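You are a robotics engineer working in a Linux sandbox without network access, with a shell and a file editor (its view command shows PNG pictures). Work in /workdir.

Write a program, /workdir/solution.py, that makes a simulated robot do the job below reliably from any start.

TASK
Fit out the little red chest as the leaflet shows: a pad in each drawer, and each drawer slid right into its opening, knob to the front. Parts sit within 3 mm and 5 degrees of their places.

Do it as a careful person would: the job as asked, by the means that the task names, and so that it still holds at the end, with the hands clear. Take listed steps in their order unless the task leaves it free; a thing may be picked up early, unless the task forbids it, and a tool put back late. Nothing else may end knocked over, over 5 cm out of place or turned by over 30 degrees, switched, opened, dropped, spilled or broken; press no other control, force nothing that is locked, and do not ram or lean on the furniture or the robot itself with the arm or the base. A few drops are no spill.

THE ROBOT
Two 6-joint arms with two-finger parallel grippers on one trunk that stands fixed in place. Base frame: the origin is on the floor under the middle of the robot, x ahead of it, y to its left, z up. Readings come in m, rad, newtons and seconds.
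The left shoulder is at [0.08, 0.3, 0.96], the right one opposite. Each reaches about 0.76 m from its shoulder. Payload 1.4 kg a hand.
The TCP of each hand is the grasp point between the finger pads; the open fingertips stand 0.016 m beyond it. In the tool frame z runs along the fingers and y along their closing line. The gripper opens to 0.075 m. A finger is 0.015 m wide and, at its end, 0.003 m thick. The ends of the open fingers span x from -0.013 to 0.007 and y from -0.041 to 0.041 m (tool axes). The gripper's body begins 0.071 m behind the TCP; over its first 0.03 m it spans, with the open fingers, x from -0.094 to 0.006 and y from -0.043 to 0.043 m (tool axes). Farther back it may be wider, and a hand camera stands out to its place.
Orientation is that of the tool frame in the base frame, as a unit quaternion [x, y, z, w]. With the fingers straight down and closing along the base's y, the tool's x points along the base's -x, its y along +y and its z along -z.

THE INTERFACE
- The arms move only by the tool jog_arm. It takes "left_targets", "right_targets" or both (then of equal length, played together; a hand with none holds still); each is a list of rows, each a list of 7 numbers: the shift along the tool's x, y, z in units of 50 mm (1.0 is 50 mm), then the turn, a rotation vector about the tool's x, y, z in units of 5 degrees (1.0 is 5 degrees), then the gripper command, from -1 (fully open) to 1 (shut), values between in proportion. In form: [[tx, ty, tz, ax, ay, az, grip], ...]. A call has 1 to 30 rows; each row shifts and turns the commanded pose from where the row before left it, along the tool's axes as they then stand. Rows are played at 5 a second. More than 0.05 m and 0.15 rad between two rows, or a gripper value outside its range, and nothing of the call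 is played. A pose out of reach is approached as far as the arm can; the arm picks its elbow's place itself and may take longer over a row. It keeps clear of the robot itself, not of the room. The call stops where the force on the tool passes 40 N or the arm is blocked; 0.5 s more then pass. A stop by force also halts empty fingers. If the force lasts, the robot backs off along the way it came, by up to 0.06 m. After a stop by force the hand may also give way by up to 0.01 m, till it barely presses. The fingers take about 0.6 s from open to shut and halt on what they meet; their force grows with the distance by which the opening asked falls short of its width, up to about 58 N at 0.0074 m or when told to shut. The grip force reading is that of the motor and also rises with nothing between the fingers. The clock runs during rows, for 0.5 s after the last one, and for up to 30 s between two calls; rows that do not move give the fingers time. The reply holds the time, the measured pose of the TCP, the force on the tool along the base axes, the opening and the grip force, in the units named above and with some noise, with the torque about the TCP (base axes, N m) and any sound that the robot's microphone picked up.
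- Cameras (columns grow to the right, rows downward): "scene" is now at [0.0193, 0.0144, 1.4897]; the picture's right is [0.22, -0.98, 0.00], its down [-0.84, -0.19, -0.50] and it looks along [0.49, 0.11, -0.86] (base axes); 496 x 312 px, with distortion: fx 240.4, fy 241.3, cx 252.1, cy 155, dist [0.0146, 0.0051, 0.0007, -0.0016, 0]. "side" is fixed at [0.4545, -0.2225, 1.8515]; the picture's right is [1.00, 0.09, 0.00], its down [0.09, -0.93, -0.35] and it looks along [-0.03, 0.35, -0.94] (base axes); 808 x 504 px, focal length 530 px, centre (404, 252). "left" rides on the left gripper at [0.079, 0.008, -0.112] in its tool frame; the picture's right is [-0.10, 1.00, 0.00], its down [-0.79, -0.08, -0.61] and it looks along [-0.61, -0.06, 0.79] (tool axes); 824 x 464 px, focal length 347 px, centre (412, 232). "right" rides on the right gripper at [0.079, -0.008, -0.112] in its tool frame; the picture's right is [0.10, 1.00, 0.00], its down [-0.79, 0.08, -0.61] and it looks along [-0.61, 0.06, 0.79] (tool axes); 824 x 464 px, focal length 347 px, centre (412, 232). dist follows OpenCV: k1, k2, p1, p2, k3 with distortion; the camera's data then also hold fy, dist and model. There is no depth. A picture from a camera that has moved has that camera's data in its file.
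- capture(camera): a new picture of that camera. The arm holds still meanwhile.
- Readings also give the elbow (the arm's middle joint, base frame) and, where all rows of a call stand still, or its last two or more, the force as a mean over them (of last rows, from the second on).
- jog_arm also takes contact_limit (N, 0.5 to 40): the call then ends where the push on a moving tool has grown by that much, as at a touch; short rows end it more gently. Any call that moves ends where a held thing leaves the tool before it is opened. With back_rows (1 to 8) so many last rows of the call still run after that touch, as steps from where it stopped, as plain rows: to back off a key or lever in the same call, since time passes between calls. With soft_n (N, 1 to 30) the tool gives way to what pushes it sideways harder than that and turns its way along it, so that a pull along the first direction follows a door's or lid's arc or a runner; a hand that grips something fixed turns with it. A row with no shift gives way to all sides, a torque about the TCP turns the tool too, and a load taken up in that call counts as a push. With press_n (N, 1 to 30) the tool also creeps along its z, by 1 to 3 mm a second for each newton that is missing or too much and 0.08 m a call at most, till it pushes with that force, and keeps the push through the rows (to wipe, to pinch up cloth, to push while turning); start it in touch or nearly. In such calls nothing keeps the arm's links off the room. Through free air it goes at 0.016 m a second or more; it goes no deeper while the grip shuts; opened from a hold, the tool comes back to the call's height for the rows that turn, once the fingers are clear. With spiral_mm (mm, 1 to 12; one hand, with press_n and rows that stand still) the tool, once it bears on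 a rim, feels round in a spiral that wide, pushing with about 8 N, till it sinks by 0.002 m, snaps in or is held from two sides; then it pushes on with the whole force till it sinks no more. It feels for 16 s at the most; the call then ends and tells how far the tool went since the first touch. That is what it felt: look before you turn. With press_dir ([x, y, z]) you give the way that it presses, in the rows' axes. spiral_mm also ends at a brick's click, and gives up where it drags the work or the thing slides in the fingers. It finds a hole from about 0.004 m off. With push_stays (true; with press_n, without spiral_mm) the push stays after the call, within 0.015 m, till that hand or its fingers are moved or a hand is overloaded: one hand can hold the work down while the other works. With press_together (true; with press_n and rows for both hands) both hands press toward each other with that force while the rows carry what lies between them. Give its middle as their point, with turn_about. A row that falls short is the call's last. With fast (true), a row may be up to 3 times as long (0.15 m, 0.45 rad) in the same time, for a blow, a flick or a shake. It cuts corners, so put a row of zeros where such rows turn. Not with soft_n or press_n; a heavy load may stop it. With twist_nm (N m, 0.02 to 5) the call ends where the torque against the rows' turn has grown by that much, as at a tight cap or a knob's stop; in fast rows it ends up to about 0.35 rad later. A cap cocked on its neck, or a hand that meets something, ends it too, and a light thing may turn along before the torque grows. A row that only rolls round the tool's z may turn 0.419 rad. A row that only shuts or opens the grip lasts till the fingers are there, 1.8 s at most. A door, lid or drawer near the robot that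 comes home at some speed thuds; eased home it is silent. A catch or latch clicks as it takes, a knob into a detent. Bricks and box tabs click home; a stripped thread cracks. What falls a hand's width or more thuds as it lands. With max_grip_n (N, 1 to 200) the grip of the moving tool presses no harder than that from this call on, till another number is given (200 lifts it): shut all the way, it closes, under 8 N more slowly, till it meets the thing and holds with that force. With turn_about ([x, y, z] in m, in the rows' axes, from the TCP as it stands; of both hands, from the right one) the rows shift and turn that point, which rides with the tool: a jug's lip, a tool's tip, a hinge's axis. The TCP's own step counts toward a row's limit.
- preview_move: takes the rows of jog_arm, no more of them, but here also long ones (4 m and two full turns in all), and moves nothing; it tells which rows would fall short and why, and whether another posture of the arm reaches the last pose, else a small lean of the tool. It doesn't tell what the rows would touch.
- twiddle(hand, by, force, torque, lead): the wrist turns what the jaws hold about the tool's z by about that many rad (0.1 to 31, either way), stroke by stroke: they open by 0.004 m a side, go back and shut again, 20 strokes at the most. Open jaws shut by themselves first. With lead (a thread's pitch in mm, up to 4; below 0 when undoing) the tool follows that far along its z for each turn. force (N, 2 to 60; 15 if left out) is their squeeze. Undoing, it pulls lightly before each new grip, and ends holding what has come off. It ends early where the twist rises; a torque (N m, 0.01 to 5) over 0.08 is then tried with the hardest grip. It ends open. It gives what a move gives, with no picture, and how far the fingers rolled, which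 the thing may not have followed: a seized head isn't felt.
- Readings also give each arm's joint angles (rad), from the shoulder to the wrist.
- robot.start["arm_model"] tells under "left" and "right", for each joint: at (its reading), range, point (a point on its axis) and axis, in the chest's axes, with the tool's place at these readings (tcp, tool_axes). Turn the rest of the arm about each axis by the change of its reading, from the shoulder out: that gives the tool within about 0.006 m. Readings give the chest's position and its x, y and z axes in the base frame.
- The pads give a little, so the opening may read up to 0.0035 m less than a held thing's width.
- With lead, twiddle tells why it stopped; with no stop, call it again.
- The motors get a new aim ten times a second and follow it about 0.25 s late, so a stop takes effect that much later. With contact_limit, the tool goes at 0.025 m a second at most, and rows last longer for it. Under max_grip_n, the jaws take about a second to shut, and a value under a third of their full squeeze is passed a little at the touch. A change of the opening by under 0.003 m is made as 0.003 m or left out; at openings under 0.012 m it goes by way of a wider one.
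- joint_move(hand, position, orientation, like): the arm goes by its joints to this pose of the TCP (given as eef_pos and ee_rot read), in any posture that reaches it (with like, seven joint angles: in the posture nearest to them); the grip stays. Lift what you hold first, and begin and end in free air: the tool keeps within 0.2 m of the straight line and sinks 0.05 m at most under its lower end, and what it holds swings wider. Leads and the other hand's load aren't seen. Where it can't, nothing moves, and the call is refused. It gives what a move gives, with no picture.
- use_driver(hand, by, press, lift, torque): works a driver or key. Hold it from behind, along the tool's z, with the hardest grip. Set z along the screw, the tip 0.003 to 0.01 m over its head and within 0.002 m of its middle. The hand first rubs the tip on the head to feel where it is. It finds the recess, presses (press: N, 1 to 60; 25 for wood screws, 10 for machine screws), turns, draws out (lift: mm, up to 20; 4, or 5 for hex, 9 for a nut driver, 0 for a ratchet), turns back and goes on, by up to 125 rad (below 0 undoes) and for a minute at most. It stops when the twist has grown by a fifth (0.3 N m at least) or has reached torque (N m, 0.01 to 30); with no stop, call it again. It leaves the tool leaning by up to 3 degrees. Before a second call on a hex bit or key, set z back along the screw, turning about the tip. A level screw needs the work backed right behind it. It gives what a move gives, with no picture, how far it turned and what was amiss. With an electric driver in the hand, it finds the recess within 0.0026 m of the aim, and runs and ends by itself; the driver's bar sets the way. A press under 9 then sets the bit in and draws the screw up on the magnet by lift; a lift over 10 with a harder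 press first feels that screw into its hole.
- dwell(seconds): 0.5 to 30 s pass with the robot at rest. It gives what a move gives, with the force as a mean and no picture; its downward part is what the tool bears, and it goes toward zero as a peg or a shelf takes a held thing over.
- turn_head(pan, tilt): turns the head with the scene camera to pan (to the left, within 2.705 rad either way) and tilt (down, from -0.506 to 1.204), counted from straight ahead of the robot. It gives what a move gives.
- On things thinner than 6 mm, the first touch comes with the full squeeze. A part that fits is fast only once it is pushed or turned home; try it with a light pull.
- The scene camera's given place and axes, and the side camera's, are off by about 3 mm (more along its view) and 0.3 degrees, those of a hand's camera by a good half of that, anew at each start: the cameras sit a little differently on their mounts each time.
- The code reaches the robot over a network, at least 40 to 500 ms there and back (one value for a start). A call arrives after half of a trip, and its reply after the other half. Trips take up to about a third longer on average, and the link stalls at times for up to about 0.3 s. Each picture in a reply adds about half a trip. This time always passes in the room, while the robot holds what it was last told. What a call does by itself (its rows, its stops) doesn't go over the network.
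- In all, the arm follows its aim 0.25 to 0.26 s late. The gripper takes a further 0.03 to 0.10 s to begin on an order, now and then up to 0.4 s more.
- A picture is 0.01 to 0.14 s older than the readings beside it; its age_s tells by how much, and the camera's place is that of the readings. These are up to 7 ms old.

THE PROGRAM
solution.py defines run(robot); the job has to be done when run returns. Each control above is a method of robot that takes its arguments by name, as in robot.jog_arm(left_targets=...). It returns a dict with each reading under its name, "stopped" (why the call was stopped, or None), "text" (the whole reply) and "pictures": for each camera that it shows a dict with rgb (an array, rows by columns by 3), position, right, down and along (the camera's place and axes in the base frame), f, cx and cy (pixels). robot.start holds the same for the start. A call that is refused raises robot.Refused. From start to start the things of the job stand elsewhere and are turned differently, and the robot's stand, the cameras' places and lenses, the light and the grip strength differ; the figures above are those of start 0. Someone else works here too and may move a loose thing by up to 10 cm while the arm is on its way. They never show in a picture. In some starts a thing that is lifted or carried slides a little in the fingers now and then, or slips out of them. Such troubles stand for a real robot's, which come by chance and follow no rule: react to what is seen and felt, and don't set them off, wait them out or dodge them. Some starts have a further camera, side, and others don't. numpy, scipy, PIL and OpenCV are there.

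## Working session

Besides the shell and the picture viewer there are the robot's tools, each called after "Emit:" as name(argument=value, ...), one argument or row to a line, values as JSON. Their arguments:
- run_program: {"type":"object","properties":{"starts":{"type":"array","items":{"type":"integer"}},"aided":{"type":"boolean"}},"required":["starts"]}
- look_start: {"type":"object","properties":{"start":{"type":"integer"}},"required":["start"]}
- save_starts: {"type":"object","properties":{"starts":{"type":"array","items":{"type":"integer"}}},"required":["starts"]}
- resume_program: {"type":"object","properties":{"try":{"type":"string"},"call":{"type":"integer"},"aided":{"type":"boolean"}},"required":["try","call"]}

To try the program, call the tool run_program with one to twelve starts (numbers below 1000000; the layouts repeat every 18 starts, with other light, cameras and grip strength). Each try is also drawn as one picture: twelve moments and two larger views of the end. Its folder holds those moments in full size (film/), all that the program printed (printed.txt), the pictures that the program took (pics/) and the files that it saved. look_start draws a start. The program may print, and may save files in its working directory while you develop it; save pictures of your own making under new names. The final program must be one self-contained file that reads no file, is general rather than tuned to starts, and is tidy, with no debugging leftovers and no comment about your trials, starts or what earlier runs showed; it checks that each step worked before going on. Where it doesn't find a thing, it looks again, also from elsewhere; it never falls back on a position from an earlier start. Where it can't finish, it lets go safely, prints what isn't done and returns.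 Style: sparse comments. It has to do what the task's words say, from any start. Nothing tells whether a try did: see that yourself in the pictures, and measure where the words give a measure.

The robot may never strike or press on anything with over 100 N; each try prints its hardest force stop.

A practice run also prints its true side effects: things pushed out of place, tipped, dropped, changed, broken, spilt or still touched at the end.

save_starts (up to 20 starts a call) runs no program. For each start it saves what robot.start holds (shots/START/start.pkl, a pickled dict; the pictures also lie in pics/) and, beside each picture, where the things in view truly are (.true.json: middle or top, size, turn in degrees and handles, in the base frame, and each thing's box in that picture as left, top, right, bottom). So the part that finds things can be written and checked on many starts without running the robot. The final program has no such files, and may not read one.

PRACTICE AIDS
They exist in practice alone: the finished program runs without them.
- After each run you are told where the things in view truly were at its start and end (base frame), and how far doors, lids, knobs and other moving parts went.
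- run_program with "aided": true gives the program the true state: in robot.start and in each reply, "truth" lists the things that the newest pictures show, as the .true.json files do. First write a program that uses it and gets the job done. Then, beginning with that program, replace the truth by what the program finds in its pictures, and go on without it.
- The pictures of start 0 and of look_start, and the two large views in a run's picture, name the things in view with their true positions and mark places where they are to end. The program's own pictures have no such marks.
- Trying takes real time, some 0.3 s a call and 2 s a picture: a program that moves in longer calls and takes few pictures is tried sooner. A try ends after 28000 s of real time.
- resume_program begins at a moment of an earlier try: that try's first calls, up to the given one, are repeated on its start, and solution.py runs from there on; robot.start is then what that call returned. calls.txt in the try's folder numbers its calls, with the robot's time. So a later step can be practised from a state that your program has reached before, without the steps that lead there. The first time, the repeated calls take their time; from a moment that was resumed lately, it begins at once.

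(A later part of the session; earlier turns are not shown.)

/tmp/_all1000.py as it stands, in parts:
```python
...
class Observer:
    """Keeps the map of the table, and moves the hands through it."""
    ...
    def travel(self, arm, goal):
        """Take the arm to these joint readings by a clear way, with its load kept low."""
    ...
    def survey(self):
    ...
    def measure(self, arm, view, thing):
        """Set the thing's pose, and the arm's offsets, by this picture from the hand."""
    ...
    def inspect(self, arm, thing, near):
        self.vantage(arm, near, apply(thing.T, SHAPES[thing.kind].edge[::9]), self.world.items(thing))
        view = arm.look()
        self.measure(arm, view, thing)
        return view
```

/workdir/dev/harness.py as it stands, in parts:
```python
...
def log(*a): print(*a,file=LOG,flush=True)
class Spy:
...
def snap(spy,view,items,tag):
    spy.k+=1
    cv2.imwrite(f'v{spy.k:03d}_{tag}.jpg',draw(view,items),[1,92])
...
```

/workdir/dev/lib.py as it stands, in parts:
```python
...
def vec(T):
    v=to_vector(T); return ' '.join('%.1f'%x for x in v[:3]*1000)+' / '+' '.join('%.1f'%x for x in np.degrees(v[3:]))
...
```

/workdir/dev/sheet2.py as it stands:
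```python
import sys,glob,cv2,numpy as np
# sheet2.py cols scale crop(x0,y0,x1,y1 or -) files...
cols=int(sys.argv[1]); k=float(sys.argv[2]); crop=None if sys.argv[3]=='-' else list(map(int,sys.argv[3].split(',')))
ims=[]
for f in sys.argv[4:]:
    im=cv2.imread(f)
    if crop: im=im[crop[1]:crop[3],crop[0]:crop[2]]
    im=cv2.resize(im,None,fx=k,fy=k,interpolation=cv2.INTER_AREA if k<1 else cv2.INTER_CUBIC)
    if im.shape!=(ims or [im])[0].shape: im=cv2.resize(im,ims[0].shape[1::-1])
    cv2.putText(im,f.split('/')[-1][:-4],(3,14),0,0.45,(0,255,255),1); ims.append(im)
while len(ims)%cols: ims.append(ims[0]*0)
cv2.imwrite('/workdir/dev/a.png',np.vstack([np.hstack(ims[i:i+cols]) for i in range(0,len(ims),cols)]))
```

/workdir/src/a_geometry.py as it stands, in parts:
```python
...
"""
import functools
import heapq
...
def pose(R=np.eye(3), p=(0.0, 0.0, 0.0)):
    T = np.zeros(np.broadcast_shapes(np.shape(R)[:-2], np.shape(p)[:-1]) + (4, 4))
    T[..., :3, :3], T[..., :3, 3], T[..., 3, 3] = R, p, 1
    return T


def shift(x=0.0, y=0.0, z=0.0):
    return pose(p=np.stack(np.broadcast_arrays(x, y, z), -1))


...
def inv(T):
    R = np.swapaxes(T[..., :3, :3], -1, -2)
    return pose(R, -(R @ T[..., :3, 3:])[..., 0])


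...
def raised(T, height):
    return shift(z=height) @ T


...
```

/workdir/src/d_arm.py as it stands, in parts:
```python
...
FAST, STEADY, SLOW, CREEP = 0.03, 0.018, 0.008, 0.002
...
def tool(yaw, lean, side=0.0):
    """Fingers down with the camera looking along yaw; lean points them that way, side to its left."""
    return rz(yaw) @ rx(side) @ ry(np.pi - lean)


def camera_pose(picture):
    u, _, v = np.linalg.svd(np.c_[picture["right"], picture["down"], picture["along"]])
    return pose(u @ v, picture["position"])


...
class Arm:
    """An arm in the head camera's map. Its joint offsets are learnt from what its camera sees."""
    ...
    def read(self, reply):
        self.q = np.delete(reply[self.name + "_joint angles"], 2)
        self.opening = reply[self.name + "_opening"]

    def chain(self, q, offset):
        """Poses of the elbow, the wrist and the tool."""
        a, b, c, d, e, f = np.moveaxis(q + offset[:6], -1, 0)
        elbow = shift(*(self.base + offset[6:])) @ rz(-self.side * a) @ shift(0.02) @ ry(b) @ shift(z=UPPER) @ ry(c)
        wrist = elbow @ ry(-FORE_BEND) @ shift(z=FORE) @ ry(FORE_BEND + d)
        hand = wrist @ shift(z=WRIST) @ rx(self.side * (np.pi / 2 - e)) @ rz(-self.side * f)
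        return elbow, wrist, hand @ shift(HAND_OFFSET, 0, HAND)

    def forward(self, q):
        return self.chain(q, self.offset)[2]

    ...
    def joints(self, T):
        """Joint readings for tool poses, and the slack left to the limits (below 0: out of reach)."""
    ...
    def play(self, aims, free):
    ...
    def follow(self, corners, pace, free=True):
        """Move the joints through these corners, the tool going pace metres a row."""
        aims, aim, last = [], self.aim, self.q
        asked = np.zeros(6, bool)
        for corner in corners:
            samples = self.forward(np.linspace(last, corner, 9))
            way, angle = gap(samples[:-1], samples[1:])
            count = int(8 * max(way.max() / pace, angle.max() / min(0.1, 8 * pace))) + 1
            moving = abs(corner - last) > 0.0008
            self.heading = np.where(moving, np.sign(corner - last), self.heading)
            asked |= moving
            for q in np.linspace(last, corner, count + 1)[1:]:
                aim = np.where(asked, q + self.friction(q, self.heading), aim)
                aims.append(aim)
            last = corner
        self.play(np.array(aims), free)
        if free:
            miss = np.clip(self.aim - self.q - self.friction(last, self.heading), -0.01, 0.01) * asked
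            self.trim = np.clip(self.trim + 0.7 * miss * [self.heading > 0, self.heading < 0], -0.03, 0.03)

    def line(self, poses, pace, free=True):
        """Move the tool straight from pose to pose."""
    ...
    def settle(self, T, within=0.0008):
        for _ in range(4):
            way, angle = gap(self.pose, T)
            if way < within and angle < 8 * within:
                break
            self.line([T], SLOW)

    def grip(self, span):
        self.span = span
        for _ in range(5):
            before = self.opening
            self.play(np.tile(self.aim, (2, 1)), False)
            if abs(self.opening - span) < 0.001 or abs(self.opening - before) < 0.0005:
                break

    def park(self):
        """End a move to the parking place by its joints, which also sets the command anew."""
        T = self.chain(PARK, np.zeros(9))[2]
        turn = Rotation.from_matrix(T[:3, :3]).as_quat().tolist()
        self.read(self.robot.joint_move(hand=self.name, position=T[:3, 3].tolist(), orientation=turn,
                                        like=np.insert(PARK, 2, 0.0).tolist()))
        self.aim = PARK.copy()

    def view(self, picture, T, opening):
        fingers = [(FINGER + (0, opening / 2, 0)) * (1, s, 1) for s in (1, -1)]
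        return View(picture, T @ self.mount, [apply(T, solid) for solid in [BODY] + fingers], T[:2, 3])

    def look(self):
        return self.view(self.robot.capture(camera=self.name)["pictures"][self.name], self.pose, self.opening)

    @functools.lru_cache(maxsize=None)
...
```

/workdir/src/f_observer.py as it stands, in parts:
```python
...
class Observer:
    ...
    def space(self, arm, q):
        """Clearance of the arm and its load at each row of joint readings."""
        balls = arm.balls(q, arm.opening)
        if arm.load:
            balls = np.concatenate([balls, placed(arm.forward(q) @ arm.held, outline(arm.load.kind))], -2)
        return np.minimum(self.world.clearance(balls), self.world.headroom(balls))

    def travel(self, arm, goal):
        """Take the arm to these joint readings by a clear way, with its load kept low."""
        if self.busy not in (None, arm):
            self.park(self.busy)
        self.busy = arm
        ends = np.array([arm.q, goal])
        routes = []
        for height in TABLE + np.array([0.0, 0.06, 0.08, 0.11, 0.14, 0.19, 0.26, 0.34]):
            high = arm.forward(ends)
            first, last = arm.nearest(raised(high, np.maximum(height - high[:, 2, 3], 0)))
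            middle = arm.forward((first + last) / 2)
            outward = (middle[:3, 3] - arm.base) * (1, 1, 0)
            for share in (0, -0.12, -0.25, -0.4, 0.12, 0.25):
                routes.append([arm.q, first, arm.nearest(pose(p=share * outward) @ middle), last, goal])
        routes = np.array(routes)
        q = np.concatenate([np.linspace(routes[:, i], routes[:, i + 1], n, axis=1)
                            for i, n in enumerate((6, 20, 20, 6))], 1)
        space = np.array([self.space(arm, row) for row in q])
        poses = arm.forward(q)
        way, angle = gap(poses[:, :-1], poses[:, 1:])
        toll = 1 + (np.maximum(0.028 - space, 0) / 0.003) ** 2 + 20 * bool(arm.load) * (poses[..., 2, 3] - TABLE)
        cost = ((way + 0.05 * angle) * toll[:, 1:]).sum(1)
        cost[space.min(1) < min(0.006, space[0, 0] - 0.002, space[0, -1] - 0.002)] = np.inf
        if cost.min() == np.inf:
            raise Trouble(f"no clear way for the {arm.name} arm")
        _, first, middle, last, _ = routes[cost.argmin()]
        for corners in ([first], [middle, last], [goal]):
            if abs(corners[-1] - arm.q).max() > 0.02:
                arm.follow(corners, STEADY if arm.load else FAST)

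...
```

View /workdir/dev/a.png

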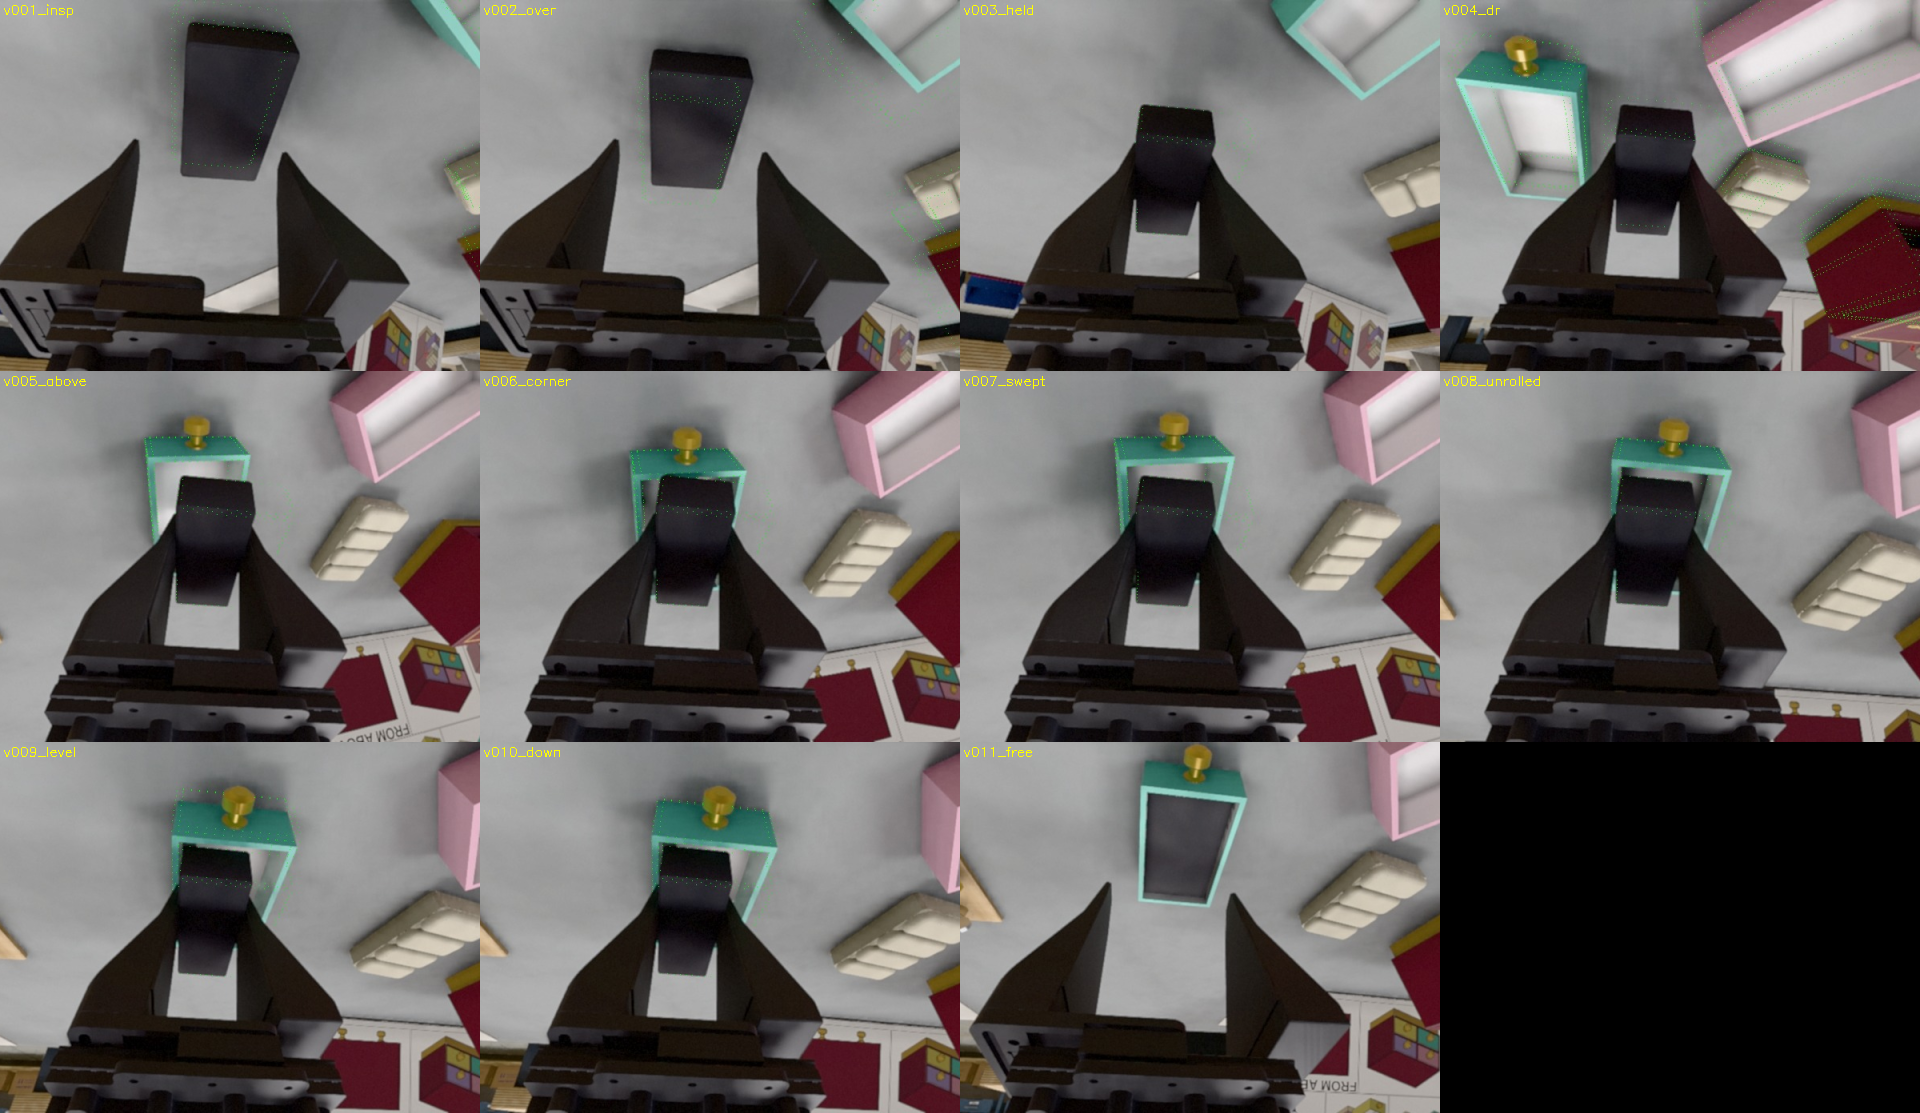

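```bash
cd /workdir/runs/009_start13; cat calls.txt | head -50; ls pics; cat pics/*_right.json | head -c 1200
```

```text
1 3.0 s jog_arm
2 3.7 s joint_move
3 7.9 s jog_arm
4 8.7 s joint_move
5 9.8 s turn_head
6 9.8 s capture
7 19.3 s jog_arm
8 20.1 s jog_arm
9 20.1 s capture
10 21.5 s jog_arm
11 22.5 s jog_arm
12 23.4 s jog_arm
13 23.5 s capture
14 25.2 s jog_arm
15 26.1 s jog_arm
16 26.9 s jog_arm
17 27.6 s jog_arm
18 28.4 s jog_arm
19 32.1 s jog_arm
20 33.0 s jog_arm
21 34.0 s jog_arm
22 35.7 s jog_arm
23 35.8 s capture
24 39.4 s jog_arm
25 39.4 s capture
26 40.8 s jog_arm
27 42.5 s jog_arm
28 43.3 s jog_arm
29 44.0 s jog_arm
30 44.8 s jog_arm
31 45.5 s jog_arm
32 45.6 s capture
33 47.0 s jog_arm
34 47.8 s jog_arm
35 48.5 s jog_arm
36 48.5 s capture
37 50.4 s jog_arm
38 50.4 s capture
39 54.1 s jog_arm
40 54.1 s capture
41 57.8 s jog_arm
42 57.8 s capture
43 60.0 s jog_arm
44 60.1 s capture
45 61.8 s jog_arm
46 63.5 s jog_arm
47 63.5 s capture
000_left.json
000_left.png
000_right.json
000_right.png
000_scene.json
000_scene.png
000_side.json
000_side.png
007_scene.json
007_scene.png
011_right.json
011_right.png
015_right.json
015_right.png
027_right.json
027_right.png
030_right.json
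030_right.png
038_right.json
038_right.png
042_right.json
042_right.png
045_right.json
045_right.png
047_right.json
047_right.png
050_right.json
050_right.png
052_right.json
052_right.png
056_right.json
056_right.png
{"position": [0.2316, -0.1307, 1.0986], "right": [-0.0969, 0.9952, 0.0106], "down": [0.7847, 0.0699, 0.616], "along": [0.6122, 0.0679, -0.7877], "f": 346.7, "cx": 412.0, "cy": 232.0, "age_s": 0.044}{"position": [0.5043, -0.3432, 0.8754], "right": [-0.5247, 0.8508, -0.0252], "down": [0.5076, 0.3365, 0.7932], "along": [0.6834, 0.4034, -0.6085], "f": 346.7, "cx": 412.0, "cy": 232.0, "age_s": 0.02}{"position": [0.475, -0.3417, 0.8704], "right": [-0.5144, 0.8575, -0.0152], "down": [0.5272, 0.3302, 0.783], "along": [0.6764, 0.3947, -0.6218], "f": 346.7, "cx": 412.0, "cy": 232.0, "age_s": 0.027}{"position": [0.4719, -0.3396, 0.8862], "right": [-0.5144, 0.8566, -0.0411], "down": [0.4882, 0.3318, 0.8071], "along": [0.7051, 0.3951, -0.5889], "f": 346.7, "cx": 412.0, "cy": 232.0, "age_s": 0.025}{"position": [0.3228, -0.1817, 0.8867], "right": [-0.0703, 0.9975, -0.0132], "down": [0.6006, 0.0528, 0.7978], "along": [0.7964, 0.0482, -0.6028], "f": 346.7, "cx": 412.0, "cy": 232.0, "age_s": 0.016}{"position": [0.338, -0.2777, 0.9105], "right": [-0.0313, 0.9749, 0.2206], "down": [0.7014, -0.1358, 0.6997], "along": [0.7121, 0.1766, -0.6795], "f": 346.7, "cx": 412.0, "cy": 232.0, "age_s": 0.015}{"posi
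```

```bash
cd /workdir
cat > solution.py <<'E'
import sys
sys.path.insert(0,'/workdir/dev')
from harness import *
def grasp_pose(kind,end,lean,along):
    tip=0.008 if kind in DRAWERS else 0.010
    return shift(0,along-end*(0.010*np.sin(lean)+0.003*np.cos(lean)),tip+0.016*np.cos(lean)+0.003*abs(np.sin(lean)))@tool(end*np.pi/2,lean)
def run(robot):
    spy=Spy(robot); o=Observer(spy); w=o.world
    for a in o.arms: o.park(a)
    o.survey()
    arm=o.arms[1]
    A=shift(0.42,-0.25,0.92)@tool(0,0.3); o.travel(arm,arm.joints(A)[0])
    c=robot.capture(camera='right'); log(list(c.keys()),c['text'][:600])
    def rest(T,n=4):
        for i in range(n):
            log('   ',spy.last['clock'],np.round((arm.pose[:3,3]-T[:3,3])*1000,1)); arm.play(arm.aim[None],False)
    for pace in (FAST,STEADY,SLOW):
        for d in ((0,0,-0.055),(0.055,0,0),(0,0.055,0)):
            for B in (shift(*d)@A,A):
                log('move',pace,d,spy.last['clock']); arm.follow([arm.joints(B)[0]],pace); rest(B,3)
    def pick(thing,G):
        v=o.inspect(arm,thing,thing.T@G)
        at=thing.T@G
        arm.line([raised(at,0.04)],STEADY); arm.settle(raised(at,0.04))
        v=arm.look(); o.measure(arm,v,thing); log('measured',thing.kind,vec(thing.T),arm.offset*1000)
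        at=thing.T@G
        arm.line([raised(at,0.02),at],SLOW); log(' at',vec(inv(at)@arm.pose)); arm.settle(at); log(' at',vec(inv(at)@arm.pose))
        for span in (0.058,0.052,0.046,0.042,0.038,0.034,0.03) if thing.kind in PADS else (0.06,0.055,0.05,0.04):
            arm.grip(span); log(' grip',span,arm.opening,spy.last['right_finger_force'],spy.last['clock'])
            if span in (0.042,0.034,0.04): v=arm.look(); snap(spy,v,[],'g%d'%(span*1000))
        arm.grip(0.075); arm.line([raised(at,0.05)],SLOW)
    for kind in ('black','cream','teal'):
        pad=min([p for p in w.parts if p.kind==kind],key=lambda p:p.T[1,3])
        pick(pad,grasp_pose(kind,1 if pad.T[0,1]>0 else -1,0.26,0))
E
```

```text
(no output)
```

Emit:
run_program(
  starts=[13],
  aided=true,
)

```text
start 13: the program crashed; ended at 103 s after 99 calls; force stops 0; side effects: chest pad is still touched; picture: runs/010_start13/film.png
truly, at the start (base frame, m): drawer chest case middle [0.547, 0.065, 0.785], turned -98.0 degrees; card drawer middle [0.442, -0.248, 0.755], turned -92.0 degrees; brooch pad middle [0.529, 0.199, 0.751], turned 84.0 degrees; card drawer middle [0.37, 0.176, 0.755], turned -90.0 degrees; brooch pad middle [0.578, -0.286, 0.751], turned -64.0 degrees; card drawer middle [0.375, -0.101, 0.755], turned -142.0 degrees; ring pad middle [0.55, 0.339, 0.751], turned -70.0 degrees; card drawer middle [0.403, 0.303, 0.755], turned 48.0 degrees; ring pad middle [0.503, -0.094, 0.751], turned -104.0 degrees; movement cover middle [0.485, -0.45, 0.756], turned 0.0 degrees; parts rest middle [0.51, -0.45, 0.747], turned 0.0 degrees
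truly, at the end (base frame, m): drawer chest case middle [0.547, 0.065, 0.785], turned -98.0 degrees; card drawer middle [0.442, -0.248, 0.755], turned -92.0 degrees; brooch pad middle [0.529, 0.199, 0.751], turned 84.0 degrees; card drawer middle [0.37, 0.176, 0.755], turned -90.0 degrees; brooch pad middle [0.579, -0.287, 0.751], turned -64.0 degrees; card drawer middle [0.375, -0.101, 0.755], turned -142.0 degrees; ring pad middle [0.55, 0.339, 0.751], turned -70.0 degrees; card drawer middle [0.403, 0.303, 0.755], turned 48.0 degrees; ring pad middle [0.503, -0.094, 0.751], turned -104.0 degrees; wing knob middle [0.555, -0.45, 0.759], turned -90.0 degrees; parts rest middle [0.51, -0.45, 0.747], turned 0.0 degrees; movement cover middle [0.485, -0.45, 0.756], turned 0.0 degrees; long divider middle [0.505, -0.54, 0.761], turned 0.0 degrees; short divider middle [0.505, -0.585, 0.761], turned 0.0 degrees; divider rack middle [0.505, -0.585, 0.748], turned -90.0 degrees; short divider middle [0.505, -0.63, 0.761], turned 0.0 degrees
Traceback (most recent call last):
  File "solution.py", line 34, in run
    pick(pad,grasp_pose(kind,1 if pad.T[0,1]>0 else -1,0.26,0))
    ~~~~^^^^^^^^^^^^^^^^^^^^^^^^^^^^^^^^^^^^^^^^^^^^^^^^^^^^^^^
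  File "solution.py", line 29, in pick
    arm.grip(span); log(' grip',span,arm.opening,spy.last['right_finger_force'],spy.last['clock'])
    ~~~~~~~~^^^^^^
  File "/tmp/_all1000.py", line 680, in grip
    self.play(np.tile(self.aim, (2, 1)), False)
    ~~~~~~~~~^^^^^^^^^^^^^^^^^^^^^^^^^^^^^^^^^^
  File "/tmp/_all1000.py", line 633, in play
    raise Trouble(f"the {self.name} arm was stopped: {reply['stopped']}")
lib.Trouble: the right arm was stopped: stopped in row 2 (right hand): the held thing left the tool; the commanded pose is now the measured one
```

```bash
cd /workdir/runs/010_start13; cat log.txt | grep -v "fit"; python /workdir/dev/sheet2.py 5 1.2 280,60,600,380 v*.jpg
```

```text
['stopped', 'text', 'taken', 'truth', 'pictures'] taken
move 0.03 (0, 0, -0.055) 18.0
    19.0 [-0.4 -2.   0.8]
    19.8 [-0.7 -2.   0.4]
    20.5 [-0.7 -2.   0.4]
move 0.03 (0, 0, -0.055) 21.2
    22.2 [0.  1.6 3.6]
    22.9 [0.8 1.4 3.4]
    23.7 [0.9 1.4 4.1]
move 0.03 (0.055, 0, 0) 24.4
    25.4 [ 1.7 -0.3 -2.2]
    26.1 [ 1.7 -0.3 -2.2]
    26.9 [ 2.3 -0.2 -1.7]
move 0.03 (0.055, 0, 0) 27.6
    28.5 [-0.8  1.4 -1.3]
    29.3 [-1.4  1.2 -2.6]
    30.0 [-1.4  1.2 -2.6]
move 0.03 (0, 0.055, 0) 30.8
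    31.7 [-0.7  2.1 -0.3]
    32.5 [-1.   3.  -0.3]
    33.2 [-1.   3.  -0.3]
move 0.03 (0, 0.055, 0) 34.0
    34.9 [-2.2  0.8 -2.1]
    35.6 [-2.2  0.8 -2.1]
    36.4 [-2.2  0.8 -2.1]
move 0.018 (0, 0, -0.055) 37.1
    38.5 [2.6 0.7 2.1]
    39.2 [2.6 0.7 2.1]
    40.0 [2.6 0.7 2.1]
move 0.018 (0, 0, -0.055) 40.7
    42.0 [-1.1 -0.2 -1.3]
    42.8 [-1.5 -1.  -1.4]
    43.5 [-1.5 -1.  -1.4]
move 0.018 (0.055, 0, 0) 44.3
    45.6 [-1.3  1.8  2. ]
    46.4 [-1.3  1.8  2. ]
    47.1 [-1.3  1.8  2. ]
move 0.018 (0.055, 0, 0) 47.9
    49.2 [ 0.3 -1.5 -0.9]
    49.9 [-0.2 -1.5 -1.9]
    50.7 [-0.8 -1.6 -2.5]
move 0.018 (0, 0.055, 0) 51.4
    52.8 [2.9 0.3 0.4]
    53.6 [2.5 0.1 0.4]
    54.3 [2.5 0.1 0.4]
move 0.018 (0, 0.055, 0) 55.0
    56.4 [-2.2 -0.9 -1.5]
    57.1 [-2.2 -0.9 -1.5]
    57.9 [-2.2 -0.9 -1.5]
move 0.008 (0, 0, -0.055) 58.6
    60.6 [ 1.9 -0.6  2. ]
    61.3 [ 1.9 -0.6  2. ]
    62.0 [1.8 0.1 2. ]
move 0.008 (0, 0, -0.055) 62.8
    64.7 [-0.7  0.8 -1.6]
    65.5 [-0.7  0.8 -1.6]
    66.2 [-0.5  1.5 -1.1]
move 0.008 (0.055, 0, 0) 67.0
    69.1 [ 1.5 -1.2  1.5]
    69.9 [ 1.5 -1.1  1.5]
    70.6 [ 1.8 -1.   1.8]
move 0.008 (0.055, 0, 0) 71.3
    73.5 [-1.4  0.2 -2.5]
    74.4 [-1.4  0.2 -2.5]
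    75.1 [-1.4  0.2 -2.5]
move 0.008 (0, 0.055, 0) 75.9
    77.8 [-0.5 -0.2  2.5]
    78.6 [-0.5 -0.2  2.5]
    79.3 [-0.5 -0.2  2.5]
move 0.008 (0, 0.055, 0) 80.0
    82.0 [ 0.8  1.1 -0.6]
    82.7 [ 0.9  0.2 -0.6]
    83.5 [ 0.9  0.2 -0.6]
measured black 578.3 -294.9 740.1 / -1.3 -0.7 115.9 [ -6.26   5.49   1.75  27.55   0.64 -16.3    3.81  -3.16   0.05]
 at -0.5 0.3 -2.2 / -0.1 -0.0 -0.1
 at -0.9 -0.9 -0.7 / -0.1 -0.3 -0.1
 grip 0.058 0.059 0.1 98.7
 grip 0.052 0.053 0.0 100.7
 grip 0.046 0.0462 0.5 101.9
  STOP 98 jog_arm stopped in row 2 (right hand): the held thing left the tool; the commanded pose is now the measured one[ WARN:0@0.011] global loadsave.cpp:275 findDecoder imread_('v*.jpg'): can't open/read file: check file path/integrity
Traceback (most recent call last):
  File "/workdir/dev/sheet2.py", line 7, in <module>
    if crop: im=im[crop[1]:crop[3],crop[0]:crop[2]]
                ~~^^^^^^^^^^^^^^^^^^^^^^^^^^^^^^^^^
TypeError: 'NoneType' object is not subscriptable
```

```bash
cd /workdir; python - <<'E'
p='src/d_arm.py'; s=open(p).read()
s=s.replace('''        for _ in range(5):
            before = self.opening
            self.play(np.tile(self.aim, (2, 1)), False)
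''','''        for _ in range(6):
            before = self.opening
            with contextlib.suppress(Trouble):
                self.play(np.tile(self.aim, (2, 1)), False)
''')
open(p,'w').write(s)
p='src/a_geometry.py'; s=open(p).read()
s=s.replace("import functools","import contextlib\nimport functools")
open(p,'w').write(s)
p='dev/harness.py'; s=open(p).read()
s+='''
VERBOSE=[0]
_play=Arm.play
def play(self,aims,free):
    q0=self.q.copy()
    try: _play(self,aims,free)
    finally:
        e=self.forward(aims[-1])[:3,3]-self.pose[:3,3]
        if VERBOSE[0] or free and np.linalg.norm(e)>0.016: log('      play',self.robot.n,len(aims),'dq',np.round((aims[-1]-q0)*1000),'left',np.round((aims[-1]-self.q)*1000),'at',np.round(self.pose[:3,3]*1000),'q3 %.2f'%self.q[2])
Arm.play=play
'''
open(p,'w').write(s)
E
cat > solution.py <<'E'
import sys
sys.path.insert(0,'/workdir/dev')
from harness import *
def grasp_pose(kind,end,lean,along):
    tip=0.008 if kind in DRAWERS else 0.010
    return shift(0,along-end*(0.010*np.sin(lean)+0.003*np.cos(lean)),tip+0.016*np.cos(lean)+0.003*abs(np.sin(lean)))@tool(end*np.pi/2,lean)
def run(robot):
    spy=Spy(robot); o=Observer(spy); w=o.world
    for a in o.arms: o.park(a)
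    o.survey()
    arm=o.arms[1]
    def pick(thing,G):
        VERBOSE[0]=1
        v=o.inspect(arm,thing,thing.T@G)
        at=thing.T@G
        o.travel(arm,arm.joints(raised(at,0.04))[0]); log(' over',vec(inv(raised(at,0.04))@arm.pose)); arm.settle(raised(at,0.04))
        VERBOSE[0]=0
        v=arm.look(); o.measure(arm,v,thing); log('measured',thing.kind,vec(thing.T),arm.offset*1000)
        at=thing.T@G
        arm.line([raised(at,0.02),at],SLOW); log(' at',vec(inv(at)@arm.pose)); arm.settle(at); log(' at',vec(inv(at)@arm.pose))
        for span in (0.042,0.038,0.034,0.03,0.02) if thing.kind in PADS else (0.05,0.04):
            arm.grip(span); log(' grip',span,arm.opening,spy.last['right_finger_force'],spy.last['clock'])
            if span in (0.042,0.034,0.02): v=arm.look(); snap(spy,v,[],'g%d'%(span*1000))
        arm.grip(0.075); arm.line([raised(at,0.05)],SLOW)
    for kind in ('black','cream','teal'):
        pad=min([p for p in w.parts if p.kind==kind],key=lambda p:p.T[1,3])
        pick(pad,grasp_pose(kind,1 if pad.T[0,1]>0 else -1,0.26,0))
E
```

```text
(no output)
```

Emit:
run_program(
  starts=[13],
  aided=true,
)

```text
start 13: the program crashed; ended at 21 s after 9 calls; force stops 0; side effects: none; picture: runs/011_start13/film.png
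truly, at the start (base frame, m): drawer chest case middle [0.547, 0.065, 0.785], turned -98.0 degrees; card drawer middle [0.442, -0.248, 0.755], turned -92.0 degrees; brooch pad middle [0.529, 0.199, 0.751], turned 84.0 degrees; card drawer middle [0.37, 0.176, 0.755], turned -90.0 degrees; brooch pad middle [0.578, -0.286, 0.751], turned -64.0 degrees; card drawer middle [0.375, -0.101, 0.755], turned -142.0 degrees; ring pad middle [0.55, 0.339, 0.751], turned -70.0 degrees; card drawer middle [0.403, 0.303, 0.755], turned 48.0 degrees; ring pad middle [0.503, -0.094, 0.751], turned -104.0 degrees; movement cover middle [0.485, -0.45, 0.756], turned 0.0 degrees; parts rest middle [0.51, -0.45, 0.747], turned 0.0 degrees
truly, at the end (base frame, m): drawer chest case middle [0.547, 0.065, 0.785], turned -98.0 degrees; card drawer middle [0.442, -0.248, 0.755], turned -92.0 degrees; brooch pad middle [0.529, 0.199, 0.751], turned 84.0 degrees; card drawer middle [0.37, 0.176, 0.755], turned -90.0 degrees; brooch pad middle [0.638, -0.228, 0.751], turned -67.0 degrees; card drawer middle [0.375, -0.101, 0.755], turned -142.0 degrees; ring pad middle [0.55, 0.339, 0.751], turned -70.0 degrees; card drawer middle [0.403, 0.303, 0.755], turned 48.0 degrees; ring pad middle [0.503, -0.094, 0.751], turned -104.0 degrees; wing knob middle [0.555, -0.45, 0.759], turned -90.0 degrees; parts rest middle [0.51, -0.45, 0.747], turned 0.0 degrees; movement cover middle [0.485, -0.45, 0.756], turned 0.0 degrees; long divider middle [0.505, -0.54, 0.761], turned 0.0 degrees; short divider middle [0.505, -0.585, 0.761], turned 0.0 degrees; divider rack middle [0.505, -0.585, 0.748], turned -90.0 degrees; short divider middle [0.505, -0.63, 0.761], turned 0.0 degrees
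Traceback (most recent call last):
  File "solution.py", line 27, in run
    pick(pad,grasp_pose(kind,1 if pad.T[0,1]>0 else -1,0.26,0))
    ~~~~^^^^^^^^^^^^^^^^^^^^^^^^^^^^^^^^^^^^^^^^^^^^^^^^^^^^^^^
  File "solution.py", line 14, in pick
    v=o.inspect(arm,thing,thing.T@G)
  File "/tmp/_all1000.py", line 980, in inspect
    self.measure(arm, view, thing)
    ~~~~~~~~~~~~^^^^^^^^^^^^^^^^^^
  File "/tmp/_all1000.py", line 974, in measure
    raise Trouble(f"the {thing.kind} part isn't where it was")
lib.Trouble: the black part isn't where it was
```

```bash
cd /workdir/runs/011_start13; cat log.txt; python /workdir/dev/sheet2.py 6 1 280,60,600,380 v*.jpg
```

```text
      play 7 23 dq [ 1175.  1288. -1164.  -266.  -112.  -407.] left [  4.  17. -31.  23.  -5.  -4.] at [ 592. -290.  797.] q3 0.72
      play 8 1 dq [  4.  32.  17. -30.  -5.  -9.] left [ 2.  6. 13. -9. -5. -4.] at [ 592. -289.  783.] q3 0.72
      fit black 0.01 moved -3.8 -0.8 0.1 / -0.0 -0.0 0.0 sd [ 1.3  3.5  3.3 35.7 39.7 47.8]
      fit black 0.09 moved 12.9 0.5 6.9 / 0.1 0.4 -0.4 sd [ 3.7  3.4  2.9 34.3 27.  53. ]
      fit black 0.04 moved 4.5 2.4 2.3 / -0.2 0.2 0.9 sd [ 4.6  1.4  4.  36.3 37.1 53.2][ WARN:0@0.006] global loadsave.cpp:275 findDecoder imread_('v*.jpg'): can't open/read file: check file path/integrity
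Traceback (most recent call last):
  File "/workdir/dev/sheet2.py", line 7, in <module>
    if crop: im=im[crop[1]:crop[3],crop[0]:crop[2]]
                ~~^^^^^^^^^^^^^^^^^^^^^^^^^^^^^^^^^
TypeError: 'NoneType' object is not subscriptable
```

```bash
cd /workdir
python - <<'E'
p='src/d_arm.py'; s=open(p).read()
s=s.replace('''            count = int(8 * max(way.max() / pace, angle.max() / min(0.1, 8 * pace))) + 1
''','''            count = int(max(8 * way.max() / pace, 8 * angle.max() / min(0.1, 8 * pace),
                            abs(corner - last).max() / min(0.08, 8 * pace))) + 1
''')
s=s.replace('''        self.play(np.array(aims), free)
''','''        self.play(np.array(aims + aims[-1:] * (pace > SLOW)), free)
''')
s=s.replace('''        return self.view(self.robot.capture(camera=self.name)["pictures"][self.name], self.pose, self.opening)
''','''        for _ in range(3):
            picture = self.robot.capture(camera=self.name)["pictures"][self.name]
            if gap(camera_pose(picture), self.chain(self.q, np.zeros(9))[2] @ self.mount)[0] < 0.0015:
                break
            self.read(self.robot.dwell(seconds=0.5))
        return self.view(picture, self.pose, self.opening)
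''')
open(p,'w').write(s)
p='src/f_observer.py'; s=open(p).read()
s=s.replace('''        toll = 1 + (np.maximum(0.028 - space, 0) / 0.003) ** 2 + 20 * bool(arm.load) * (poses[..., 2, 3] - TABLE)
''','''        wanted = np.minimum(*[space[0, i] + 0.15 * gap(poses, poses[0, i])[0] for i in (0, -1)]).clip(0, 0.028)
        toll = 1 + (np.maximum(wanted - space, 0) / 0.003) ** 2 + 20 * bool(arm.load) * (poses[..., 2, 3] - TABLE)
''')
open(p,'w').write(s)
E
sed -i 's/        pick(pad,grasp_pose(kind,1 if pad.T\[0,1\]>0 else -1,0.26,0))/        try: pick(pad,grasp_pose(kind,1 if pad.T[0,1]>0 else -1,0.26,0))\n        except Trouble as e: log(e)/' solution.py
```

```text
(no output)
```

Emit:
run_program(
  starts=[13],
  aided=true,
)

```text
start 13: the program ran to its end; ended at 89 s after 69 calls; force stops 0; side effects: none; picture: runs/012_start13/film.png
truly, at the start (base frame, m): drawer chest case middle [0.547, 0.065, 0.785], turned -98.0 degrees; card drawer middle [0.442, -0.248, 0.755], turned -92.0 degrees; brooch pad middle [0.529, 0.199, 0.751], turned 84.0 degrees; card drawer middle [0.37, 0.176, 0.755], turned -90.0 degrees; brooch pad middle [0.578, -0.286, 0.751], turned -64.0 degrees; card drawer middle [0.375, -0.101, 0.755], turned -142.0 degrees; ring pad middle [0.55, 0.339, 0.751], turned -70.0 degrees; card drawer middle [0.403, 0.303, 0.755], turned 48.0 degrees; ring pad middle [0.503, -0.094, 0.751], turned -104.0 degrees; movement cover middle [0.485, -0.45, 0.756], turned 0.0 degrees; parts rest middle [0.51, -0.45, 0.747], turned 0.0 degrees
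truly, at the end (base frame, m): drawer chest case middle [0.547, 0.065, 0.785], turned -98.0 degrees; card drawer middle [0.442, -0.248, 0.755], turned -92.0 degrees; brooch pad middle [0.529, 0.199, 0.751], turned 84.0 degrees; card drawer middle [0.37, 0.176, 0.755], turned -90.0 degrees; brooch pad middle [0.579, -0.288, 0.751], turned -64.0 degrees; card drawer middle [0.375, -0.101, 0.755], turned -142.0 degrees; ring pad middle [0.55, 0.339, 0.751], turned -70.0 degrees; card drawer middle [0.403, 0.303, 0.755], turned 48.0 degrees; ring pad middle [0.505, -0.092, 0.751], turned -103.0 degrees; movement cover middle [0.485, -0.45, 0.756], turned 0.0 degrees; parts rest middle [0.51, -0.45, 0.747], turned 0.0 degrees; wing knob middle [0.555, -0.45, 0.759], turned -90.0 degrees; long divider middle [0.505, -0.54, 0.761], turned 0.0 degrees; short divider middle [0.505, -0.585, 0.761], turned 0.0 degrees; divider rack middle [0.505, -0.585, 0.748], turned -90.0 degrees; short divider middle [0.505, -0.63, 0.761], turned 0.0 degrees
```

```bash
cd /workdir/runs/012_start13; cat log.txt; python /workdir/dev/sheet2.py 6 1 280,60,600,380 v*.jpg
```

```text
      play 7 24 dq [ 1167.  1318. -1148.  -314.  -118.  -437.] left [  3.  18. -22.  18.  -5.  -0.] at [ 595. -289.  784.] q3 0.73
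      fit black 0.51 moved 7.1 -7.5 1.9 / -2.7 1.3 -1.0 sd [ 0.2  0.5  0.6  8.3 17.3  5. ]
      fit black 0.51 moved -0.1 -3.9 1.9 / -2.7 1.3 -2.8 sd [ 0.2  0.5  0.6  8.3 17.3  5. ]
      fit black 0.05 moved -3.4 -1.9 4.7 / -0.3 -0.0 0.1 sd [ 1.   1.8  2.2 27.  34.5 24.3]
      play 9 5 dq [   3. -217.  306. -135.    5.   28.] left [  3. -14.  -1.  -2.   3.   5.] at [ 569. -297.  804.] q3 1.04
 over 4.1 1.7 1.3 / -0.4 0.8 0.1
      play 10 1 dq [  3. -14. -27.  -7.   4.   5.] left [  5. -11.  24. -16.   4.   5.] at [ 583. -298.  819.] q3 0.99
      play 11 2 dq [  5.  20.  45. -23.   4.   5.] left [ 1.  8. 10. -4. -3.  3.] at [ 575. -297.  804.] q3 1.03
      play 12 1 dq [-10. -23.  16.   7. -11.  -3.] left [ -3. -20.   4.  -2.  -2.   2.] at [ 570. -299.  802.] q3 1.04
      play 13 1 dq [  7. -25. -16. -11.   2.   8.] left [  4. -14. -11.  -2.  -0.   7.] at [ 575. -298.  809.] q3 1.03
      fit black 0.60 moved -0.6 0.0 2.1 / -0.1 0.1 -0.1 sd [ 0.2  0.5  0.6  8.1 18.5  5.2]
      fit black 0.60 moved -2.9 -4.3 2.2 / -1.4 0.8 -2.2 sd [ 0.2  0.5  0.6  8.1 18.4  5.2]
      fit black 0.10 moved 1.9 1.4 1.5 / 0.2 -0.2 -0.6 sd [ 3.5  2.2  3.3 34.9 28.9 43.1]
measured black 578.5 -294.8 740.7 / -1.2 -0.7 116.1 [ -6.58   4.34   2.84  27.29   0.1  -19.78   4.26  -3.34  -0.07]
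 at 0.5 0.7 -0.9 / -0.1 -0.0 0.2
 at -2.3 -2.4 -1.4 / 0.1 -0.5 0.2
 grip 0.042 0.0415 1.9 35.1
  STOP 22 jog_arm stopped in row 2 (right hand): the held thing left the tool; the commanded pose is now the measured one
 grip 0.038 0.0367 3.9 37.2
 grip 0.034 0.0348 6.2 38.7
 grip 0.03 0.0348 5.5 39.8
 grip 0.02 0.0348 5.6 40.7
      play 31 15 dq [ 397.  -19.   66.   -7.  266. 1065.] left [  4. -10.  -7.  -4.   6.   5.] at [ 517. -107.  799.] q3 1.10
      play 32 2 dq [  4.  36.   7. -49.   9.   6.] left [ 4. 22. -2.  2.  6.  1.] at [ 524. -104.  791.] q3 1.11
      fit cream 0.70 moved 3.1 7.2 -0.7 / -0.1 -0.4 0.2 sd [ 0.1  0.4  0.6  8.6 13.4  5.6]
      fit cream 0.70 moved 0.5 1.4 -0.7 / -0.1 -0.4 -0.2 sd [ 0.1  0.4  0.6  8.6 13.5  5.6]
      fit cream 0.07 moved 8.9 0.8 1.6 / 0.4 -0.2 -1.1 sd [ 0.8  0.3  1.2 29.5 26.  16.7]
      play 34 3 dq [  43. -120.  142.  -18.    9.   32.] left [ 5. -8. -5.  3.  5.  1.] at [498. -99. 807.] q3 1.26
 over -0.4 -0.2 -0.4 / -0.0 -0.1 0.1
      fit cream 0.67 moved 0.7 -1.0 2.0 / -0.7 -0.3 0.0 sd [ 0.1  0.5  0.6  8.4 13.2  5.9]
      fit cream 0.67 moved 0.3 5.0 1.7 / -0.7 -0.4 -0.5 sd [ 0.1  0.5  0.6  8.4 13.2  5.9]
      fit cream 0.20 moved -1.8 1.6 4.5 / -0.4 0.4 0.5 sd [ 1.3  0.5  1.8 26.5 32.9 17.9]
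measured cream 503.4 -99.6 740.7 / -0.2 -0.5 76.1 [-10.69   5.18   2.38  35.48   2.27 -19.81   7.62  -2.67  -0.23]
 at -0.7 1.1 0.3 / 0.0 0.3 -0.0
 at 0.4 0.5 -0.1 / 0.0 -0.1 -0.1
  STOP 40 jog_arm stopped in row 1 (right hand): the held thing left the tool; the commanded pose is now the measured one
 grip 0.042 0.0408 2.1 58.9
  STOP 43 jog_arm stopped in row 2 (right hand): the held thing left the tool; the commanded pose is now the measured one
 grip 0.038 0.0387 4.6 60.1
  STOP 44 jog_arm stopped in row 2 (right hand): the held thing left the tool; the commanded pose is now the measured one
 grip 0.034 0.034 0.0 61.7
 grip 0.03 0.0333 6.7 64.2
 grip 0.02 0.0333 6.3 65.1
      play 52 9 dq [-321. -372.  609. -292. -122. -516.] left [ -7.  -3.  -2.  -6.  -5. -10.] at [ 440. -254.  821.] q3 1.87
      play 53 2 dq [-12.  51.  15. -63.  -7. -16.] left [-8. 16.  3. -7. -7. -6.] at [ 444. -256.  807.] q3 1.88
      fit teal 0.71 moved 1.5 0.3 -0.5 / 0.8 -0.2 -0.4 sd [0.1 0.2 0.3 3.7 7.6 2.6]
      fit teal 0.71 moved -0.5 0.2 -0.5 / 0.8 -0.2 0.9 sd [0.1 0.2 0.3 3.7 7.6 2.6]
      fit teal 0.41 moved -0.0 13.2 -0.4 / 0.5 0.3 -0.2 sd [ 0.2  0.7  0.4 12.7 15.3  3.8]
      play 55 3 dq [-11.  -8.  24. -30.  11.   7.] left [-2. -8.  5. -6.  8.  4.] at [ 444. -259.  804.] q3 1.90
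 over -0.8 -1.8 0.6 / 0.0 0.0 0.1
      play 56 1 dq [  9. -10.   7.  -6.   9.   6.] left [  3. -10.   7.  -6.   2.   4.] at [ 444. -258.  804.] q3 1.90
      play 57 1 dq [  3. -12.   9.  -6. -12.   4.] left [  3. -12.   7.  -6.  -5.   2.] at [ 443. -257.  803.] q3 1.90
      play 58 1 dq [  3. -14.   7.  -6.   5.  -8.] left [  5. -12.   7.  -6.   5.  -1.] at [ 443. -258.  804.] q3 1.90
      fit teal 0.71 moved -0.8 0.3 1.2 / 0.1 0.0 0.1 sd [0.1 0.2 0.3 3.6 7.5 2.6]
      fit teal 0.71 moved 0.2 -0.7 1.0 / 0.6 -0.1 -0.1 sd [0.1 0.2 0.3 3.6 7.5 2.6]
      fit teal 0.28 moved -0.9 -0.5 -2.7 / 0.3 1.0 -3.5 sd [ 0.8  0.4  1.5 14.4  8.3  7.2]
measured teal 448.3 -257.0 740.4 / 0.2 -0.4 -92.4 [-11.5    8.31  -1.18  44.35  -2.06 -20.03   9.04  -2.61  -0.09]
 at 1.9 -0.4 1.3 / -0.0 0.3 -0.2
 at 0.3 0.7 0.6 / 0.2 0.1 -0.2
 grip 0.05 0.0545 10.2 85.0
 grip 0.04 0.0545 9.6 86.0
```

View /workdir/dev/a.png

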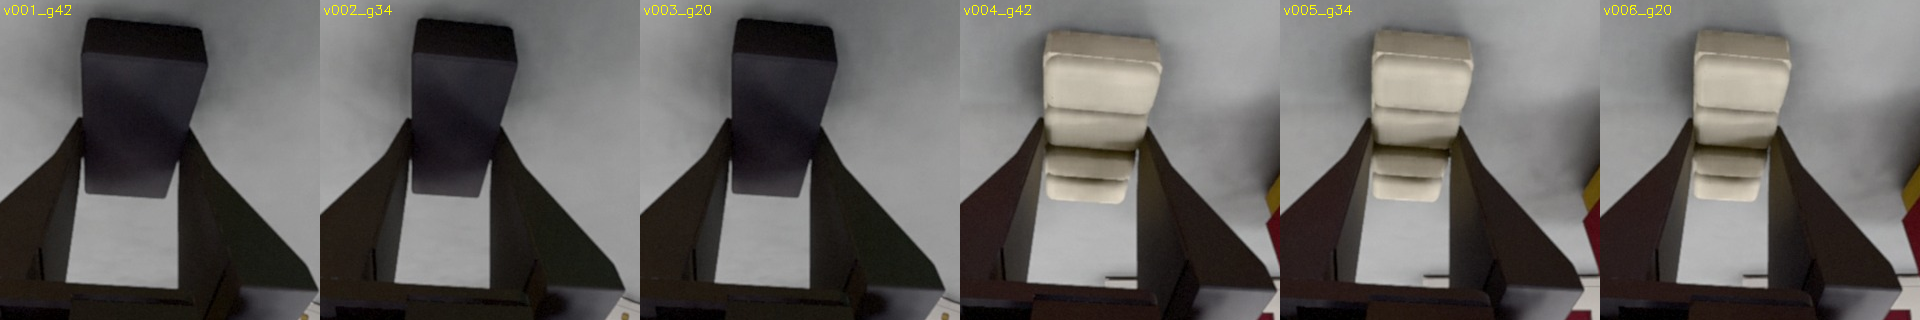

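```bash
cd /workdir; cat > solution.py <<'E'
import sys
sys.path.insert(0,'/workdir/dev')
from harness import *
def run(robot):
    spy=Spy(robot); o=Observer(spy); w=o.world
    for a in o.arms: o.park(a)
    arm=o.arms[1]; rng=np.random.default_rng(1); L=[]
    for x in (0.50,0.575,0.60):
        A=shift(x,-0.3,0.84)@tool(0.4,0.26); o.travel(arm,arm.joints(A)[0])
        log('x',x,arm.q)
        for i in range(12):
            B=shift(*rng.normal(size=3)*(0.003 if i%3 else 0.008))@A; q0=arm.q.copy(); a0=arm.aim.copy()
            arm.line([B],SLOW); r=[arm.q.copy()]; txt=spy.last['text']
            for k in range(2): arm.read(spy.dwell(seconds=0.5)); r.append(arm.q.copy())
            f=lambda v:' '.join('%d'%x for x in np.round(v[1:4]*1000))
            log(' daim',f(arm.aim-a0),'| moved',f(r[0]-q0),'| left',' ; '.join(f(arm.aim-q) for q in r),'| err',np.round((arm.pose[:3,3]-B[:3,3])*1000,1))
    log(txt)
E
```

```text
(no output)
```

Emit:
run_program(
  starts=[13],
)

```text
start 13: the program crashed; ended at 92 s after 80 calls; force stops 0; side effects: none; picture: runs/013_start13/film.png
truly, at the start (base frame, m): drawer chest case middle [0.547, 0.065, 0.785], turned -98.0 degrees; card drawer middle [0.442, -0.248, 0.755], turned -92.0 degrees; brooch pad middle [0.529, 0.199, 0.751], turned 84.0 degrees; card drawer middle [0.37, 0.176, 0.755], turned -90.0 degrees; brooch pad middle [0.578, -0.286, 0.751], turned -64.0 degrees; card drawer middle [0.375, -0.101, 0.755], turned -142.0 degrees; ring pad middle [0.55, 0.339, 0.751], turned -70.0 degrees; card drawer middle [0.403, 0.303, 0.755], turned 48.0 degrees; ring pad middle [0.503, -0.094, 0.751], turned -104.0 degrees; movement cover middle [0.485, -0.45, 0.756], turned 0.0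 degrees; parts rest middle [0.51, -0.45, 0.747], turned 0.0 degrees
truly, at the end (base frame, m): drawer chest case middle [0.547, 0.065, 0.785], turned -98.0 degrees; card drawer middle [0.442, -0.248, 0.755], turned -92.0 degrees; brooch pad middle [0.529, 0.199, 0.751], turned 84.0 degrees; card drawer middle [0.37, 0.176, 0.755], turned -90.0 degrees; brooch pad middle [0.578, -0.286, 0.751], turned -64.0 degrees; card drawer middle [0.375, -0.101, 0.755], turned -142.0 degrees; ring pad middle [0.55, 0.339, 0.751], turned -70.0 degrees; card drawer middle [0.403, 0.303, 0.755], turned 48.0 degrees; ring pad middle [0.503, -0.094, 0.751], turned -104.0 degrees; wing knob middle [0.555, -0.45, 0.759], turned -90.0 degrees; parts rest middle [0.51, -0.45, 0.747], turned 0.0 degrees; movement cover middle [0.485, -0.45, 0.756], turned 0.0 degrees; long divider middle [0.505, -0.54, 0.761], turned 0.0 degrees; short divider middle [0.505, -0.585, 0.761], turned 0.0 degrees; divider rack middle [0.505, -0.585, 0.748], turned -90.0 degrees; short divider middle [0.505, -0.63, 0.761], turned 0.0 degrees
Traceback (most recent call last):
  File "solution.py", line 9, in run
    A=shift(x,-0.3,0.84)@tool(0.4,0.26); o.travel(arm,arm.joints(A)[0])
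                                         ~~~~~~~~^^^^^^^^^^^^^^^^^^^^^^
  File "/tmp/_all1000.py", line 904, in travel
    arm.follow(corners, STEADY if arm.load else FAST)
    ~~~~~~~~~~^^^^^^^^^^^^^^^^^^^^^^^^^^^^^^^^^^^^^^^
  File "/tmp/_all1000.py", line 652, in follow
    self.play(np.array(aims + aims[-1:] * (pace > SLOW)), free)
    ~~~~~~~~~^^^^^^^^^^^^^^^^^^^^^^^^^^^^^^^^^^^^^^^^^^^^^^^^^^
  File "/workdir/dev/harness.py", line 36, in play
    try: _play(self,aims,free)
         ~~~~~^^^^^^^^^^^^^^^^
  File "/tmp/_all1000.py", line 634, in play
    raise Trouble(f"the {self.name} arm was stopped: {reply['stopped']}")
lib.Trouble: the right arm was stopped: None
```

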